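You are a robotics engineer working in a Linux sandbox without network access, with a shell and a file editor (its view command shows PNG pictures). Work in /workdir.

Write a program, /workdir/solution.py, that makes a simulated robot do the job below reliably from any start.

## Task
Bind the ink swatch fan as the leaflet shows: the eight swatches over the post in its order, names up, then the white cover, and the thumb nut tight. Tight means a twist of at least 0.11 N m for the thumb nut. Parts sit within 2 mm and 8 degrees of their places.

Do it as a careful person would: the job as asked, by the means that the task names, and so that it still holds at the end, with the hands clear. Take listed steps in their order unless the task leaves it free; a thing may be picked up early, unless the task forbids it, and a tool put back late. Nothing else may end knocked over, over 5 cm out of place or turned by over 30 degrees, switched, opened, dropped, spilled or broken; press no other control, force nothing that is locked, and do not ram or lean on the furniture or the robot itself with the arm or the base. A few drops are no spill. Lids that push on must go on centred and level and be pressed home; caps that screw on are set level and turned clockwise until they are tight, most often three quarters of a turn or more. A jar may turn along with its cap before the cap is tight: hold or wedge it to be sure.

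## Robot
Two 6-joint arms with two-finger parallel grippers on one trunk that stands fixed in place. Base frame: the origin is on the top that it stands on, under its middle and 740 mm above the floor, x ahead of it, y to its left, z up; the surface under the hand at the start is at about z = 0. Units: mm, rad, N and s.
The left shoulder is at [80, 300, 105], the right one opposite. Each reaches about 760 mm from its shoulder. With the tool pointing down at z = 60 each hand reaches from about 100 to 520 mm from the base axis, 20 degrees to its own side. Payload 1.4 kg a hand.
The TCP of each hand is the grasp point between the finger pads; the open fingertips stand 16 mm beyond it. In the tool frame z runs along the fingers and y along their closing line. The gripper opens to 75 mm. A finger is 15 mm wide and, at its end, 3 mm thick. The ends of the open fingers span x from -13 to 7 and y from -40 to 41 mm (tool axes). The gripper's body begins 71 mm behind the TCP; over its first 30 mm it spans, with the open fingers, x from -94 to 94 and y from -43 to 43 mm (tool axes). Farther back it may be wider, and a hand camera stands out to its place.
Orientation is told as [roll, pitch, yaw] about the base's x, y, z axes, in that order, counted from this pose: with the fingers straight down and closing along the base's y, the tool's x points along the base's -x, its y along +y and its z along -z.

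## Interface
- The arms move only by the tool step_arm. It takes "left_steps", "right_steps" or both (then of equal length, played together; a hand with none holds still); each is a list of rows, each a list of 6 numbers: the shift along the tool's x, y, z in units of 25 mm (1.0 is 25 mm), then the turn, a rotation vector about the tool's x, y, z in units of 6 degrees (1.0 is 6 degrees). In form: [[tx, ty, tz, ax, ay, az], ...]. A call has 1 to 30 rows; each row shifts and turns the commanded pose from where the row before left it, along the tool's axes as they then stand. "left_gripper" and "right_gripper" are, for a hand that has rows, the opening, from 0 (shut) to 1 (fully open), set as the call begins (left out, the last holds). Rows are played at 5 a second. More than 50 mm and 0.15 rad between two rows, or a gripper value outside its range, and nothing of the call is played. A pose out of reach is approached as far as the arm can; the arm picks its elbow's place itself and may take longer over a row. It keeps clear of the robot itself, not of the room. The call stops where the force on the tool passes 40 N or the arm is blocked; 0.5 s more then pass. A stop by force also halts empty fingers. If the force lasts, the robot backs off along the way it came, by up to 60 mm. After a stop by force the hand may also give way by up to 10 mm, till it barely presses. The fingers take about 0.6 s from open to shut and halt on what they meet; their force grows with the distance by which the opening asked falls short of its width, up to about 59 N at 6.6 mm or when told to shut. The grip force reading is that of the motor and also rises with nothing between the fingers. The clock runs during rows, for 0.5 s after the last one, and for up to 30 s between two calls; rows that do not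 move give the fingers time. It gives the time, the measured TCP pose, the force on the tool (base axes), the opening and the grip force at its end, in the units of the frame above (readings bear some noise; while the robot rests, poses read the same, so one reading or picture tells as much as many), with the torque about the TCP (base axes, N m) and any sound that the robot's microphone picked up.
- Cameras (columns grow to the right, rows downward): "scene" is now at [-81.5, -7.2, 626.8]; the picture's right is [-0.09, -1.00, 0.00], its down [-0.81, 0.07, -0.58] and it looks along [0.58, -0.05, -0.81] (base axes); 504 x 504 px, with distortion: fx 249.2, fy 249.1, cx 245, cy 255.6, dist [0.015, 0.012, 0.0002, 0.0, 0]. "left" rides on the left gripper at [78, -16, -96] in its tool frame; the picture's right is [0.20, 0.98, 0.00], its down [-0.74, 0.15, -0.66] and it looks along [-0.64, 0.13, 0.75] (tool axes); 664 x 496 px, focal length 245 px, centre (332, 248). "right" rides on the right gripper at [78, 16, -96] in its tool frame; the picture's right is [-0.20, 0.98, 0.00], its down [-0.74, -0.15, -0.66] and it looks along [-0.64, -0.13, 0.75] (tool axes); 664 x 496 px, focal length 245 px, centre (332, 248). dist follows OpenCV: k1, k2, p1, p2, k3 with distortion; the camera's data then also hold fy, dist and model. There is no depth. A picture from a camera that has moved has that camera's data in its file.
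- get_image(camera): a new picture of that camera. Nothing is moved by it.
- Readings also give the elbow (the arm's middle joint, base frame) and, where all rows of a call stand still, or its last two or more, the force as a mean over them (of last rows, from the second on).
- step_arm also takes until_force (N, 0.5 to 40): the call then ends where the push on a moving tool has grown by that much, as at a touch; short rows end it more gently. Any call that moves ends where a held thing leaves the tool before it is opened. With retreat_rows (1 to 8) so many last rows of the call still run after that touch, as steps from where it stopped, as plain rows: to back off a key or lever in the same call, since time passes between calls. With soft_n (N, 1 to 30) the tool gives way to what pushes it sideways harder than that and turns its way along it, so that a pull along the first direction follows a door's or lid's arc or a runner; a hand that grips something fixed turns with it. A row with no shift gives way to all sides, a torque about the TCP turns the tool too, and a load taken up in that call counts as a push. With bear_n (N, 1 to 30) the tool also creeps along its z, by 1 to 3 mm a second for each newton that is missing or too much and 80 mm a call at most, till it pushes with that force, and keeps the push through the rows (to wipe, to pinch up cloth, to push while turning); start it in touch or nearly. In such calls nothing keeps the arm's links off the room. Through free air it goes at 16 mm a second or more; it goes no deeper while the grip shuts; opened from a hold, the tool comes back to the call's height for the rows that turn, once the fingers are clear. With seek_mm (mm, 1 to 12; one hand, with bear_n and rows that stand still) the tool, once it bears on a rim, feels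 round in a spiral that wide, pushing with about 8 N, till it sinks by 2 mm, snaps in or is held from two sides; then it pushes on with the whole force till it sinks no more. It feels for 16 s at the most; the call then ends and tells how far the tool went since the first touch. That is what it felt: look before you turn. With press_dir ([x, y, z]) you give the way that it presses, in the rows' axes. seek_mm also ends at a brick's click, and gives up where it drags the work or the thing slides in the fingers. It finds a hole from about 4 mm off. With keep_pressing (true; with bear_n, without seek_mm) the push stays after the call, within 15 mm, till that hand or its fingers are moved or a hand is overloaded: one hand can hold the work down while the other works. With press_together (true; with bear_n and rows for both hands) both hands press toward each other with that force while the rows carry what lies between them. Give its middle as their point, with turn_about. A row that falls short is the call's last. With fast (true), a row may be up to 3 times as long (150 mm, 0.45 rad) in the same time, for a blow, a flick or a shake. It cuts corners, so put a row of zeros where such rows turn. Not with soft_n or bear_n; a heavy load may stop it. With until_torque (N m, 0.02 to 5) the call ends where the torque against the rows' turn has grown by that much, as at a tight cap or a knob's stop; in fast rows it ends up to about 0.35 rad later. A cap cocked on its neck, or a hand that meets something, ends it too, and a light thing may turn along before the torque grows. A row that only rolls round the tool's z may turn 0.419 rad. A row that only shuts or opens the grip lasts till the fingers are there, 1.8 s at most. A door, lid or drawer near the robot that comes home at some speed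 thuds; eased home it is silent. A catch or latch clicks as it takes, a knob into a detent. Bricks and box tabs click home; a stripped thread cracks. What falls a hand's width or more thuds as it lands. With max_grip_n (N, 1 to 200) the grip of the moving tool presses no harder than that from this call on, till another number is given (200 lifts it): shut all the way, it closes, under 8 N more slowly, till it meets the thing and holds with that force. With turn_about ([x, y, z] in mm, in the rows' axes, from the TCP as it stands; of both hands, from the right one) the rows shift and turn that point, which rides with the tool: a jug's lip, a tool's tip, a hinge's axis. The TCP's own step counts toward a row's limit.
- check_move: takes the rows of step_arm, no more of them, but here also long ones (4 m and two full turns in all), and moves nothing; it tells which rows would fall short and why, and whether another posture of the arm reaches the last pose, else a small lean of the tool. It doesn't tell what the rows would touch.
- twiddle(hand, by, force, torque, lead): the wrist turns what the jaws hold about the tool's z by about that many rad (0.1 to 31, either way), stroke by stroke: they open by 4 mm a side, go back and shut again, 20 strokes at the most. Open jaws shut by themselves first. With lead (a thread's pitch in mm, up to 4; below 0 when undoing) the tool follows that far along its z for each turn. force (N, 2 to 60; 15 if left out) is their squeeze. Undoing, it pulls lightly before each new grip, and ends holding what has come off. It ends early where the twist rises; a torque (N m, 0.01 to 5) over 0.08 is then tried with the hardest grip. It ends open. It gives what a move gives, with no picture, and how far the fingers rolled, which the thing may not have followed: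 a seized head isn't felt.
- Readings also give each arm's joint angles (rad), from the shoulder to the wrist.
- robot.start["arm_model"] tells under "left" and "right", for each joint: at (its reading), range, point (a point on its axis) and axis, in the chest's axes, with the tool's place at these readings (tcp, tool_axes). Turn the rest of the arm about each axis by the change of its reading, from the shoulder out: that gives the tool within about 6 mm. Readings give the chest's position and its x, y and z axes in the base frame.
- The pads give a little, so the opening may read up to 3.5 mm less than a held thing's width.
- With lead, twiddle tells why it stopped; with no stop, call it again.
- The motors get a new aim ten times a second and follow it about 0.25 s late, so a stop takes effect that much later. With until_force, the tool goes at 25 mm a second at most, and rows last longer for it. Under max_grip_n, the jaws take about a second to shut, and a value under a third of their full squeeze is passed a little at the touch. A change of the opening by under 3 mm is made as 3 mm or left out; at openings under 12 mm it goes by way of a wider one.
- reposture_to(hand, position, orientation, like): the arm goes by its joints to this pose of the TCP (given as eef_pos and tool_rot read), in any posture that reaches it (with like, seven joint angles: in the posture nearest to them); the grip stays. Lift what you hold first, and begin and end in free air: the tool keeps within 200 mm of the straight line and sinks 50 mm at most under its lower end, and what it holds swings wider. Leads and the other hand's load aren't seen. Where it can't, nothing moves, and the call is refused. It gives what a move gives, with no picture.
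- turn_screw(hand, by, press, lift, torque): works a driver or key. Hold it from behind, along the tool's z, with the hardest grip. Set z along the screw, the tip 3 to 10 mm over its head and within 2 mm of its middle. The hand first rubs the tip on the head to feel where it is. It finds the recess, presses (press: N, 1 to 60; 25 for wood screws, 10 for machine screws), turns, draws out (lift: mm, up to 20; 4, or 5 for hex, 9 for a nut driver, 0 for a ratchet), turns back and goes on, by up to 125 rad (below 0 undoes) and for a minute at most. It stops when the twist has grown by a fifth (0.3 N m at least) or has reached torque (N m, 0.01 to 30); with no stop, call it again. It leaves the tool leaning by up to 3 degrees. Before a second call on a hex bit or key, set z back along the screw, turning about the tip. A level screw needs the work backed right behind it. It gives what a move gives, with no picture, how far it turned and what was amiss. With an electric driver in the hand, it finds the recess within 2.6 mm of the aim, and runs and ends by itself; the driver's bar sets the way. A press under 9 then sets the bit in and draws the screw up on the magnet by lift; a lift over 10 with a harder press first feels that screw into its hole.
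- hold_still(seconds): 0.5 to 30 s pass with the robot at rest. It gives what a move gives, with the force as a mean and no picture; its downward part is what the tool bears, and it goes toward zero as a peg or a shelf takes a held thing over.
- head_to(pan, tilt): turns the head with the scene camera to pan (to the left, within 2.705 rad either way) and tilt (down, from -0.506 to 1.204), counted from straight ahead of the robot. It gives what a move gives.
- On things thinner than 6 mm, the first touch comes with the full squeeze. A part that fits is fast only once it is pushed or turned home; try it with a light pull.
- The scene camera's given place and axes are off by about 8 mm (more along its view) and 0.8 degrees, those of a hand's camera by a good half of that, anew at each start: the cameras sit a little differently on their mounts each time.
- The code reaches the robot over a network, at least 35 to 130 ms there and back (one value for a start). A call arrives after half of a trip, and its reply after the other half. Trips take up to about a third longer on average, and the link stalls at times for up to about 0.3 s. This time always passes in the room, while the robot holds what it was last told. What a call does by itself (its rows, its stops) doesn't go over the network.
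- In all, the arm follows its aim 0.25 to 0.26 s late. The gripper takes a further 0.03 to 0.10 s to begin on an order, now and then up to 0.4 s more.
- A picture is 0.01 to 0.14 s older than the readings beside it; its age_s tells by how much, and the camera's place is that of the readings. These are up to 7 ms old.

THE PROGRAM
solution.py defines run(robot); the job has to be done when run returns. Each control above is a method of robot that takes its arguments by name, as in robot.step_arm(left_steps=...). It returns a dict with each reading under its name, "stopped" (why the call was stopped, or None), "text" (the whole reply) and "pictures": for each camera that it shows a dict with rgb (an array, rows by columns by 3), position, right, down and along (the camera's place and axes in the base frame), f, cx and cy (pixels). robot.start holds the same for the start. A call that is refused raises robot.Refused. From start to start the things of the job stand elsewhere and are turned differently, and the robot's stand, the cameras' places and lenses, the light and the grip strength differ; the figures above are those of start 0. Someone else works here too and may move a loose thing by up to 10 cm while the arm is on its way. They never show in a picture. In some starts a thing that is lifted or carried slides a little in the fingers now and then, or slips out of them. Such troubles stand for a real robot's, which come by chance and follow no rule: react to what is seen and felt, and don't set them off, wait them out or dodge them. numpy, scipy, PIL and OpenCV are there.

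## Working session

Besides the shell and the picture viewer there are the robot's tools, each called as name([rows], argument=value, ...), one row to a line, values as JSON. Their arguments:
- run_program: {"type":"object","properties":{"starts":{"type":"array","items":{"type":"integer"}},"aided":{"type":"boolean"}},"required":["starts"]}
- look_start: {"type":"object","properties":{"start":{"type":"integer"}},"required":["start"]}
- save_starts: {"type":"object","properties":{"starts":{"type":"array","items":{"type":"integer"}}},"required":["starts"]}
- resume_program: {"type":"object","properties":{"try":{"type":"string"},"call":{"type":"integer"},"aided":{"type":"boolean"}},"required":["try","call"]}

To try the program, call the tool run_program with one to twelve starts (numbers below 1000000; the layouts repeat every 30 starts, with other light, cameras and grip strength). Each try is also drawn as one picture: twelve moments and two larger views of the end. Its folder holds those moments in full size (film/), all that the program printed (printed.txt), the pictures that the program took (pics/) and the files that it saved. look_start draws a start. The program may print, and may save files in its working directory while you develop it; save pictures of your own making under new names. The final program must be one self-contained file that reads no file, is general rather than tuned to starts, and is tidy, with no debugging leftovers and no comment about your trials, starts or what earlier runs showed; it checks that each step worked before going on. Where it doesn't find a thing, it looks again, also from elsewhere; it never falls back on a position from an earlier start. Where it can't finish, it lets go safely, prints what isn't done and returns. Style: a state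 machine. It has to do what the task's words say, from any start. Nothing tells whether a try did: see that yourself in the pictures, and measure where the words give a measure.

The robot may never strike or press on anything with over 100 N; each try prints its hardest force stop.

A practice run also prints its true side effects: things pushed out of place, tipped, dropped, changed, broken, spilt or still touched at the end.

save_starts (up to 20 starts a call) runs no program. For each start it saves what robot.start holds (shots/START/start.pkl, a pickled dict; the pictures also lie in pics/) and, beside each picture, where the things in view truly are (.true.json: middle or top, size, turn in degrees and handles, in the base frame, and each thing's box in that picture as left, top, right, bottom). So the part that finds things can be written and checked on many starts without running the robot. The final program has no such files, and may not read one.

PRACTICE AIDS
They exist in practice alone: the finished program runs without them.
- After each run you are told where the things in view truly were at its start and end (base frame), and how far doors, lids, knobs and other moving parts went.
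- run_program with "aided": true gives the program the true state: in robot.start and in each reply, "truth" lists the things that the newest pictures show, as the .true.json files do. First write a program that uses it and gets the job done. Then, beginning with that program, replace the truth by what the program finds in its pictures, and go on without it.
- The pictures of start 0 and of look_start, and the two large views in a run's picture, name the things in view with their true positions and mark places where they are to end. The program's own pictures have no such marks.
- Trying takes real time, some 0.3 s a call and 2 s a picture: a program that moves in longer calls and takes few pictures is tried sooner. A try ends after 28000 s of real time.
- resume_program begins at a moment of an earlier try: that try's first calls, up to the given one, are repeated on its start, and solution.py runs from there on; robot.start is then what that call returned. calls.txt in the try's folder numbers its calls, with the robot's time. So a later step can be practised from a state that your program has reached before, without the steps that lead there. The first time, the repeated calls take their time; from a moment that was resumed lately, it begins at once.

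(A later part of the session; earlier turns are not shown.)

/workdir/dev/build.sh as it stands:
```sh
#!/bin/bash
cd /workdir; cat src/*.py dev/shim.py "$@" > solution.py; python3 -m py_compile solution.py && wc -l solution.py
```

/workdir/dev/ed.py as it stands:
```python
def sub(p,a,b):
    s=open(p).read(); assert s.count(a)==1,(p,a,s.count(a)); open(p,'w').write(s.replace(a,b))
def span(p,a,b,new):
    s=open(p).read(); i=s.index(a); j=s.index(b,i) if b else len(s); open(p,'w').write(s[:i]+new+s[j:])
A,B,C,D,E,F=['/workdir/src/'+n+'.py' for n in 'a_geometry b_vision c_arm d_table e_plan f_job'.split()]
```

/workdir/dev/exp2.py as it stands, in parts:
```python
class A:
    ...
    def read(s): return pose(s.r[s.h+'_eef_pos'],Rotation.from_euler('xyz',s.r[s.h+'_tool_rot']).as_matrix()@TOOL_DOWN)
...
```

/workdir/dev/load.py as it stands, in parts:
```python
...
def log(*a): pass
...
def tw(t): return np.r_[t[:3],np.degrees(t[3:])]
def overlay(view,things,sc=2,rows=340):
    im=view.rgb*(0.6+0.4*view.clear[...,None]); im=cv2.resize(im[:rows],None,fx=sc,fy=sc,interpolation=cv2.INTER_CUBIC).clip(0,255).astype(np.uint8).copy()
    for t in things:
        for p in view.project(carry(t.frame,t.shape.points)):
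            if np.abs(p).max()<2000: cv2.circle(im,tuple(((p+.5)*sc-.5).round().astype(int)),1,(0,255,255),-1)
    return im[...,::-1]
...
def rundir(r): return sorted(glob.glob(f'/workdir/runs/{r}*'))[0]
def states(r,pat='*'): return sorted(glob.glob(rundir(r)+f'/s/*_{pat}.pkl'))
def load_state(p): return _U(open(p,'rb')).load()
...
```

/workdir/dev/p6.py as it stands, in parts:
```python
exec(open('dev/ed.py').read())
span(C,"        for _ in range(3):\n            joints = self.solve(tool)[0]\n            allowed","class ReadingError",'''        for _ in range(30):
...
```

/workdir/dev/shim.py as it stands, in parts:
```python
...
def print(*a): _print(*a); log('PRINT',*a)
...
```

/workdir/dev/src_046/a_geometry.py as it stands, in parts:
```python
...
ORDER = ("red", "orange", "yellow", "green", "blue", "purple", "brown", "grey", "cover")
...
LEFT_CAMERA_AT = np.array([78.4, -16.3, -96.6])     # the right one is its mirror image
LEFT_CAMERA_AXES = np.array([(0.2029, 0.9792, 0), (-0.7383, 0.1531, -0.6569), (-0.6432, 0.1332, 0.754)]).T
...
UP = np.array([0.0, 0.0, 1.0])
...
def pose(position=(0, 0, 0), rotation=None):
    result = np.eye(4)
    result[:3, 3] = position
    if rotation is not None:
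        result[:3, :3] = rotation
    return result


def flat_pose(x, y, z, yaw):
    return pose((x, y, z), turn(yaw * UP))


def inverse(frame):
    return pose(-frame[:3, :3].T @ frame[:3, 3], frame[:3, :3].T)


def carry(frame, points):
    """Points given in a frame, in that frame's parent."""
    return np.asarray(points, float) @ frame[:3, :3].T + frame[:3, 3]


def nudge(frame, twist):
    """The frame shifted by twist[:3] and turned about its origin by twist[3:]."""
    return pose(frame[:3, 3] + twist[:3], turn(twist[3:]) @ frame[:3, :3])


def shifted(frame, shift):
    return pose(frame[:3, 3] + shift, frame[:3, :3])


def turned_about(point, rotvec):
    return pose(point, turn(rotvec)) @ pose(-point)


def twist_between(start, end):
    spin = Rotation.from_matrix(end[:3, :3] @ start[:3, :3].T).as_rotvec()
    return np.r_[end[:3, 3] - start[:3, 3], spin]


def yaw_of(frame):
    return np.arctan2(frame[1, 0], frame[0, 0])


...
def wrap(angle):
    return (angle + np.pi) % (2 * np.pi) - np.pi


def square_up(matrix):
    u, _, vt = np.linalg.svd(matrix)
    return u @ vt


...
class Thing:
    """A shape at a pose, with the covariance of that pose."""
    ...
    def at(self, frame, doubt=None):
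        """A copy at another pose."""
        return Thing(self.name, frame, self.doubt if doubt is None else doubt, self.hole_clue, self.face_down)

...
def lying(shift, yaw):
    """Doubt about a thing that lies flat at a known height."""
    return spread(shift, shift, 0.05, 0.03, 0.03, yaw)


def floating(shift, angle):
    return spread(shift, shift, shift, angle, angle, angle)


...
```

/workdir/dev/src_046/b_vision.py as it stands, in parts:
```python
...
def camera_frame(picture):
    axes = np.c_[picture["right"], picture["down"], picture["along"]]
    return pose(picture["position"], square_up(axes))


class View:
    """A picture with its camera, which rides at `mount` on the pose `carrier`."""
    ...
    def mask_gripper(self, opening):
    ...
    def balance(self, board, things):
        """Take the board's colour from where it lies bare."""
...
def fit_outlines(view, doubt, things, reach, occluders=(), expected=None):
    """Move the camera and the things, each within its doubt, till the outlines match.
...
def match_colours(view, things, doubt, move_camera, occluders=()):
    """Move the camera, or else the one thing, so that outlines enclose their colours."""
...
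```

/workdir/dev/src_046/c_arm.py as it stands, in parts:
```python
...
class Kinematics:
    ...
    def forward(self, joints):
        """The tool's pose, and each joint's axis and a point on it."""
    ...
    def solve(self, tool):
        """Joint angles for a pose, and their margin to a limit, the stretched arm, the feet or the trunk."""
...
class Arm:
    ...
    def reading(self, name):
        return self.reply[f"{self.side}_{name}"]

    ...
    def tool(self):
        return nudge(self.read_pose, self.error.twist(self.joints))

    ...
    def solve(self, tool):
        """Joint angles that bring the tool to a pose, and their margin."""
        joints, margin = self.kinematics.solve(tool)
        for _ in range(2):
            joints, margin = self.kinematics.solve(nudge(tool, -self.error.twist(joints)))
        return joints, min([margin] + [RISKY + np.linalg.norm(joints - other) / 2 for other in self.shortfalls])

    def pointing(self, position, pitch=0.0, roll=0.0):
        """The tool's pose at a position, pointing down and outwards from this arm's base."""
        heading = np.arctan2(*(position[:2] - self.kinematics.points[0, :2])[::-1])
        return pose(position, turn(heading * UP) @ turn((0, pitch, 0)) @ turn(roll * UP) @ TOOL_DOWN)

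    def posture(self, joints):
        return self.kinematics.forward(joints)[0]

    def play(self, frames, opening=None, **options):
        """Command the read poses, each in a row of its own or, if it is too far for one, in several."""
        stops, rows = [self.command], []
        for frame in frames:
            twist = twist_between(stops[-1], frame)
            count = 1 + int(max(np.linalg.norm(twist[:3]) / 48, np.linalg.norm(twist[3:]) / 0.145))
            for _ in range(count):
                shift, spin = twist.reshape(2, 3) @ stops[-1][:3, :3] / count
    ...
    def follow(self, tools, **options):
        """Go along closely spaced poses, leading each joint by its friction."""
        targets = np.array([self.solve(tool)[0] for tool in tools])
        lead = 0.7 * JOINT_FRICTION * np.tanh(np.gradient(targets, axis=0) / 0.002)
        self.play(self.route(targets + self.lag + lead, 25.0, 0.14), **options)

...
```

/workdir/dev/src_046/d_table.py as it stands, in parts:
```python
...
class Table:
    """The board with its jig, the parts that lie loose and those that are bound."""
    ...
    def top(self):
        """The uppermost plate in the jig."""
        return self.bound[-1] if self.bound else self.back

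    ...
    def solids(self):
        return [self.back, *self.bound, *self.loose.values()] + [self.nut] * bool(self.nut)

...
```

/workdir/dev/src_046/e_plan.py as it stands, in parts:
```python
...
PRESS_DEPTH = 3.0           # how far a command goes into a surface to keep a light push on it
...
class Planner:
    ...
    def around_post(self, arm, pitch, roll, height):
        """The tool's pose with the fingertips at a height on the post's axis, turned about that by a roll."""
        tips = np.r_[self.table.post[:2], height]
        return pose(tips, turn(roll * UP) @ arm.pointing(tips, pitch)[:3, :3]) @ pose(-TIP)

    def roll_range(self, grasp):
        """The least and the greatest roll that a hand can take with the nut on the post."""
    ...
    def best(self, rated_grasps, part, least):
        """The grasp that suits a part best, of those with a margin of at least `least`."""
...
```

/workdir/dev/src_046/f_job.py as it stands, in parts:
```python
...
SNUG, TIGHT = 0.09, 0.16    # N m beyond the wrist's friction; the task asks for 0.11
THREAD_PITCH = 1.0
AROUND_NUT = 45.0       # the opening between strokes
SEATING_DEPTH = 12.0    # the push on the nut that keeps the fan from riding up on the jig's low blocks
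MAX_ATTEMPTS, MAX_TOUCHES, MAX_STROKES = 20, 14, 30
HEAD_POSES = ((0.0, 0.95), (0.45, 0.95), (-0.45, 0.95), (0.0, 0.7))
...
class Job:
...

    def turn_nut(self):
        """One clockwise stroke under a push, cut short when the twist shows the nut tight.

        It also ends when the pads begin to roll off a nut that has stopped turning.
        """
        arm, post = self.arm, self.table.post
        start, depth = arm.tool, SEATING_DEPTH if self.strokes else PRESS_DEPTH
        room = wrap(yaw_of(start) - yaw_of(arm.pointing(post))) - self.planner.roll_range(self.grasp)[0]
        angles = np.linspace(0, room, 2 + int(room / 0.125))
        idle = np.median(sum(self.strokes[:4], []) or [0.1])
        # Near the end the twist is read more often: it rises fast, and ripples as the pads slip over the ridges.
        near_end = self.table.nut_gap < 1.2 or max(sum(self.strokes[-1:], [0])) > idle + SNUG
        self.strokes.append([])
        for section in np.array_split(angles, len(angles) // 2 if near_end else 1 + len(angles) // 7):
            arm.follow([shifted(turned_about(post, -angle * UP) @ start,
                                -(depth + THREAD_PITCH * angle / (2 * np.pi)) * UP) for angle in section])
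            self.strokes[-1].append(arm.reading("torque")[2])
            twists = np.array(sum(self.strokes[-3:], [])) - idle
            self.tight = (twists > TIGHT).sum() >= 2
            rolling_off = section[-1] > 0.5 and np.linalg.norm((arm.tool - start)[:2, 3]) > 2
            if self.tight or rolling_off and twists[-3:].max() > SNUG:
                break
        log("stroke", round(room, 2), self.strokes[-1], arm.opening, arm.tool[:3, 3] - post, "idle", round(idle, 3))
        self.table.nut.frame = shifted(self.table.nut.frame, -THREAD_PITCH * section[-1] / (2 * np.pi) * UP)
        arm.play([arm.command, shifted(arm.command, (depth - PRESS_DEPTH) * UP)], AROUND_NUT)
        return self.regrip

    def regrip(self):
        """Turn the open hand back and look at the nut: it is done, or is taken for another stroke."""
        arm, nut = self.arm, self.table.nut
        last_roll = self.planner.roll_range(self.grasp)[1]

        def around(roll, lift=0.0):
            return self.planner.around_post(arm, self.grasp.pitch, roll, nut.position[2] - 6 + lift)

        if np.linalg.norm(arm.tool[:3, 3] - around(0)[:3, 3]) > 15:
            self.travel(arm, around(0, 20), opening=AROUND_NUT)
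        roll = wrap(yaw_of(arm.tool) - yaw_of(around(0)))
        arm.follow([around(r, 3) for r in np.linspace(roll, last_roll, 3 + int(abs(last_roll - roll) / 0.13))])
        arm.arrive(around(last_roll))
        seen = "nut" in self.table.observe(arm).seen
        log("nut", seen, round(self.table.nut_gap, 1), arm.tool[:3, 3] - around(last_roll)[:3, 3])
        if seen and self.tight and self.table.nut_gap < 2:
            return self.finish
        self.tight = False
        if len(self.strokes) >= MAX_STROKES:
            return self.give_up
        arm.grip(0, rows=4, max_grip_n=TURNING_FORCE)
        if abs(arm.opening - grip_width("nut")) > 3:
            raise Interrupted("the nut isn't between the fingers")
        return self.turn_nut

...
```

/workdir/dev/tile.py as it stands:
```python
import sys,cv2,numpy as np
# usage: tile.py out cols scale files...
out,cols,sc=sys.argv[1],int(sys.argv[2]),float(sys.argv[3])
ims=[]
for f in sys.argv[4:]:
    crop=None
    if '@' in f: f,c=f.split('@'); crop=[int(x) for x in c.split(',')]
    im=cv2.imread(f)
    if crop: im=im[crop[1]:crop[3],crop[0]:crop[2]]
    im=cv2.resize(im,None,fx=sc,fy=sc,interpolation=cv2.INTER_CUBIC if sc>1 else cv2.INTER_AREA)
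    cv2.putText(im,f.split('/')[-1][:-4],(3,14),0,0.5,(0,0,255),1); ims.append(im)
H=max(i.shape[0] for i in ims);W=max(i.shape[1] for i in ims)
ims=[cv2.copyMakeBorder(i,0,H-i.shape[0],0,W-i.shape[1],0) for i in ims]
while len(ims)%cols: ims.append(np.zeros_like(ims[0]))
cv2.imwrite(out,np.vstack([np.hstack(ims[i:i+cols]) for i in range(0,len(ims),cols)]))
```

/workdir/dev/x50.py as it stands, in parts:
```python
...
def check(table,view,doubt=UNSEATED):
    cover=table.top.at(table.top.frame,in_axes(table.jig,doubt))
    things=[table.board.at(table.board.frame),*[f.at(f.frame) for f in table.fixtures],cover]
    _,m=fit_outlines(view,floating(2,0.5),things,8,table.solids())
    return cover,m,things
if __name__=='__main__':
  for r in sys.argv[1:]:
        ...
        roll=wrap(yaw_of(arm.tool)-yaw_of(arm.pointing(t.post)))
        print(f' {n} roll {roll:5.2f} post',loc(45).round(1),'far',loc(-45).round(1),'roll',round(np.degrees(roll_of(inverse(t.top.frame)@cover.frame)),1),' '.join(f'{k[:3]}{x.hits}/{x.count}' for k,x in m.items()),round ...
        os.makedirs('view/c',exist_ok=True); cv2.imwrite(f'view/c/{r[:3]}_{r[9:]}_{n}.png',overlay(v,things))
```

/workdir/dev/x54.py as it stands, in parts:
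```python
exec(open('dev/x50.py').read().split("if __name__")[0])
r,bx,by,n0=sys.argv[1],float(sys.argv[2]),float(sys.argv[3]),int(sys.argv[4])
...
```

View /workdir/view/t.png

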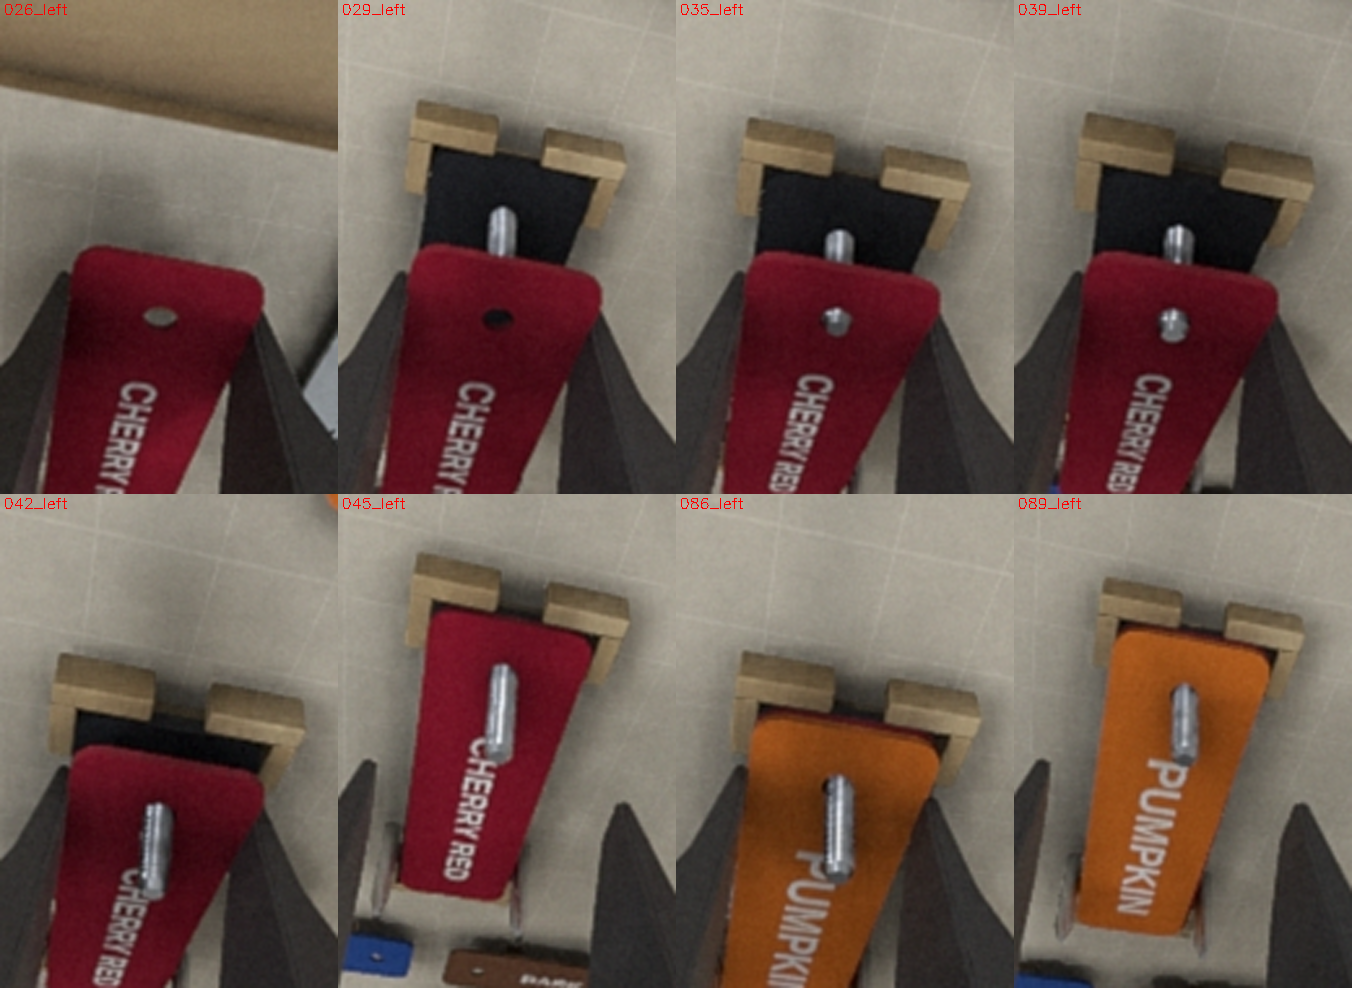

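```bash
cd /workdir && cat > dev/x55.py <<'EOF'
exec(open('dev/x50.py').read().split("if __name__")[0])
r,bx,by=sys.argv[1],float(sys.argv[2]),float(sys.argv[3])
for spec in sys.argv[4:]:
    n,name,op=spec.split(':'); k=ORDER.index(name); z=19.5+2*(k+1)+(name=='cover')
    t=Table(flat_pose(bx,by,0,np.pi/2)); t.bound=[Thing(name,flat_pose(bx,by,z,np.pi/2),lying(.6,.6),1.0)]
    f=glob.glob(rundir(r)+f'/pics/{n}_*.png')[0]
    p=json.load(open(f[:-3]+'json')); p['rgb']=cv2.imread(f)[...,::-1].copy()
    cam=camera_frame(p); mount=pose(LEFT_CAMERA_AT,square_up(LEFT_CAMERA_AXES)); tool=cam@inverse(mount)
    v=View(p,tool,mount); v.mask_gripper(float(op)+2); best=None
    for seed in range(6):
        v.carrier=nudge(tool,np.random.default_rng(seed).standard_normal(6)*[5,5,5,.04,.04,.04]*(seed>0)); v.balance(t.board,t.solids())
        match_colours(v,[t.board.at(t.board.frame),t.top.at(t.top.frame)],floating(9,3),True,t.solids())
        th=[t.board.at(t.board.frame),*[x.at(x.frame) for x in t.fixtures],t.top.at(t.top.frame)]
        _,m=fit_outlines(v,floating(8,3),th,12,t.solids()); h=sum(x.hits for x in m.values())
        if best is None or h>best[0]: best=h,v.carrier
    v.carrier=best[1]
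    cover,m,things=check(t,v)
    e=carry(inverse(t.top.frame)@cover.frame,[(45,0,0),(-45,0,0)])-[(45,0,0),(-45,0,0)]
    print(n,name,e[0].round(1),e[1].round(1),' '.join(f'{k[:3]}{x.hits}/{x.count}' for k,x in m.items()))
    cv2.imwrite(f'view/c/{r[:3]}_{n}.png',overlay(v,things))
EOF
P=runs/046_start198/pics; python3 dev/tile.py view/t.png 6 0.55 $(for n in 120 125 127 131 133 135 185 187 190 193 195 199 203 207 210 228 232 234 238 241 247 249 286 327; do ls $P/${n}_*.png | sed 's/$/@120,20,520,320/'; done); python3 dev/x55.py 046_start198 370 -40 045:red:55 089:orange:55 151:green:55 252:purple:55 290:brown:55 349:cover:55 390:cover:25 395:cover:25
```

```text
045 red [0.4 0.4 0.3] [ 0.4 -0.7  0.6] boa62/68 blo68/94 bar8/100 red99/110
089 orange [0.9 0.7 1.1] [0.9 0.4 1. ] boa61/61 blo70/94 bar42/84 ora99/110
151 green [-0.5  0.7  0.2] [-0.5 -0.8  0.2] boa63/63 blo58/93 bar34/82 gre100/110
252 purple [2.1 1.3 0.6] [2.1 1.5 1.4] boa62/62 blo73/92 bar39/83 pur94/110
290 brown [2.  0.9 1.2] [2.  0.5 1.4] boa63/63 blo47/72 bar69/85 bro86/110
349 cover [0.6 0.5 1.6] [0.6 0.6 1.3] boa62/62 blo54/75 bar66/90 cov103/110
390 cover [0.1 1.1 0.3] [0.1 0.9 0.9] boa60/60 blo62/76 bar143/180 cov66/85
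395 cover [-0.   0.9  0.5] [0.  1.  2.3] boa59/59 blo57/75 bar147/180 cov59/80
```

View /workdir/view/t.png

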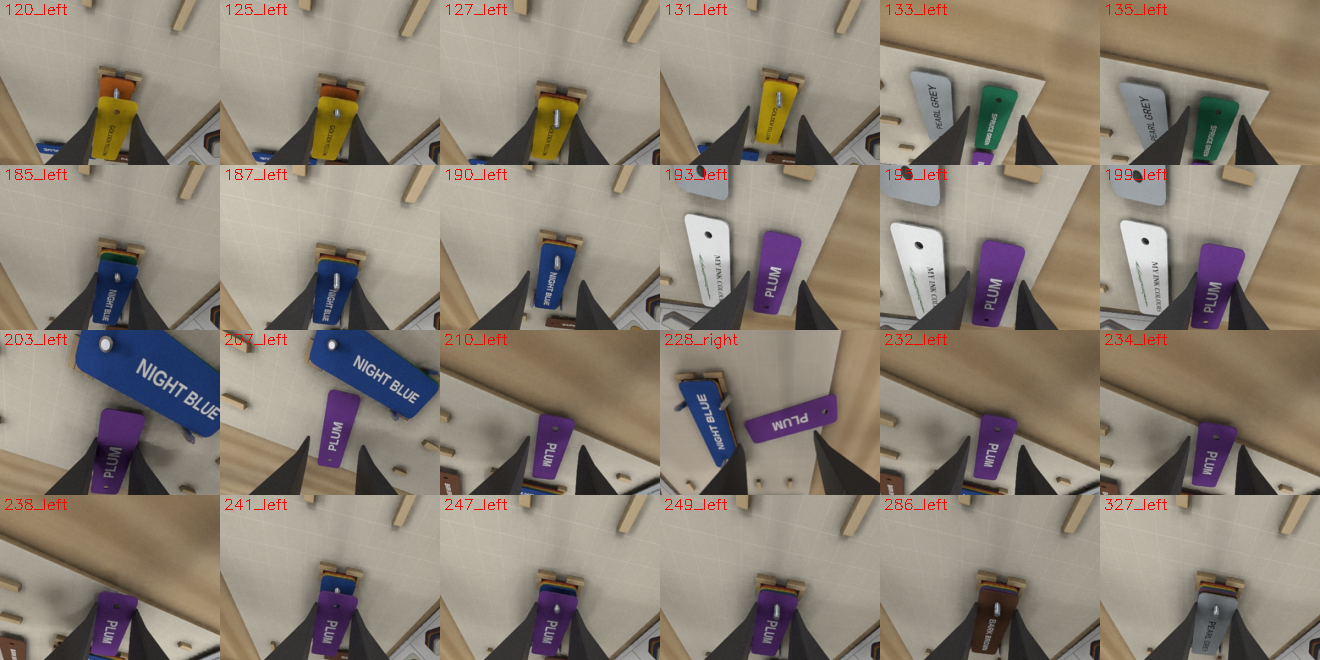

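```bash
cd /workdir && cat > /tmp/ed2.py <<'EOF'
exec(open('dev/ed.py').read())
sub(C,'''    def posture(self, joints):
        return self.kinematics.forward(joints)[0]
''','''    def posture(self, joints):
        return self.kinematics.forward(joints)[0]

    def pushing(self, tool, depth):
        """The aim for a push downwards from a pose: each joint leads by its share, so that the tool won't tilt."""
        joints = self.kinematics.solve(tool)[0]
        posture, points, axes = self.kinematics.forward(joints)
        levers = np.cross(axes, points - posture[:3, 3])[:, 2]
        return nudge(tool, twist_between(posture, self.posture(joints + depth * levers / (levers @ levers))))
''')
sub(F,'''SEATING_DEPTH = 12.0    # the push on the nut that keeps the fan from riding up on the jig's low blocks
''','''SEATING_DEPTH = 12.0    # the push that keeps the last strokes from twisting the fan up out of its jig
''')
span(F,'    def turn_nut(self):','    def regrip(self):','''    def turn_nut(self):
        """One clockwise stroke under a push, cut short when the twist shows the nut tight.

        It also ends when the pads begin to roll off a nut that has stopped turning.
        """
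        arm, post, start = self.arm, self.table.post, self.arm.tool
        room = wrap(yaw_of(start) - yaw_of(arm.pointing(post))) - self.planner.roll_range(self.grasp)[0]
        angles = np.linspace(0, room, 2 + int(room / 0.125))
        idle = np.median(sum(self.strokes[:4], []) or [0.1])
        near_end = self.table.nut_gap < 1.5 or max(sum(self.strokes[-1:], [0])) > idle + SNUG
        # Near the end the twist is read more often: it rises fast, and ripples as the pads slip over the ridges.
        depth, count = (SEATING_DEPTH, len(angles) // 2) if near_end else (PRESS_DEPTH, 1 + len(angles) // 7)
        self.strokes.append([])
        for section in np.array_split(angles, count):
            sunk = THREAD_PITCH * section[-1] / (2 * np.pi)
            tools = [shifted(turned_about(post, -angle * UP) @ start, -sunk * UP) for angle in section]
            arm.follow([arm.pushing(tool, depth) for tool in tools])
            self.strokes[-1].append(arm.reading("torque")[2])
            twists = np.array(sum(self.strokes[-3:], [])) - idle
            self.tight = (twists > TIGHT).sum() >= 2
            rolling_off = section[-1] > 0.5 and np.linalg.norm((arm.tool - start)[:2, 3]) > 2
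            if self.tight or rolling_off and twists[-3:].max() > SNUG:
                break
        log("stroke", round(room, 2), self.strokes[-1], arm.opening, arm.tool[:3, 3] - post, "idle", round(idle, 3))
        self.table.nut.frame = shifted(self.table.nut.frame, -sunk * UP)
        arm.follow([arm.pushing(tools[-1], depth), tools[-1]], opening=AROUND_NUT)
        return self.regrip

''')
EOF
python3 /tmp/ed2.py && python3 dev/final.py && python3 - <<'EOF'
exec(open('/workdir/dev/load.py').read())
job=load_state(states('042_start159')[-3]); arm=job.arm
t=job.planner.around_post(arm,0,0.5,40)
print(tw(twist_between(t,arm.pushing(t,12))), arm.solve(arm.pushing(t,12))[0]-arm.solve(t)[0], (arm.solve(shifted(t,-12*UP))[0]-arm.solve(t)[0])*1000)
print((arm.solve(arm.pushing(t,12))[0]-arm.solve(t)[0])*1000)
EOF
dev/build.sh
```

```text
undefined set()
2170 lines
[ -2.8    3.22 -11.9    1.5    1.34  -0.  ] [-0.    0.02  0.01 -0.    0.   -0.  ] [ -0.01   6.46  37.5  -43.95  -0.01  -0.01]
[-0.2  25.   13.28 -3.    0.75 -0.13]
2262 solution.py
```

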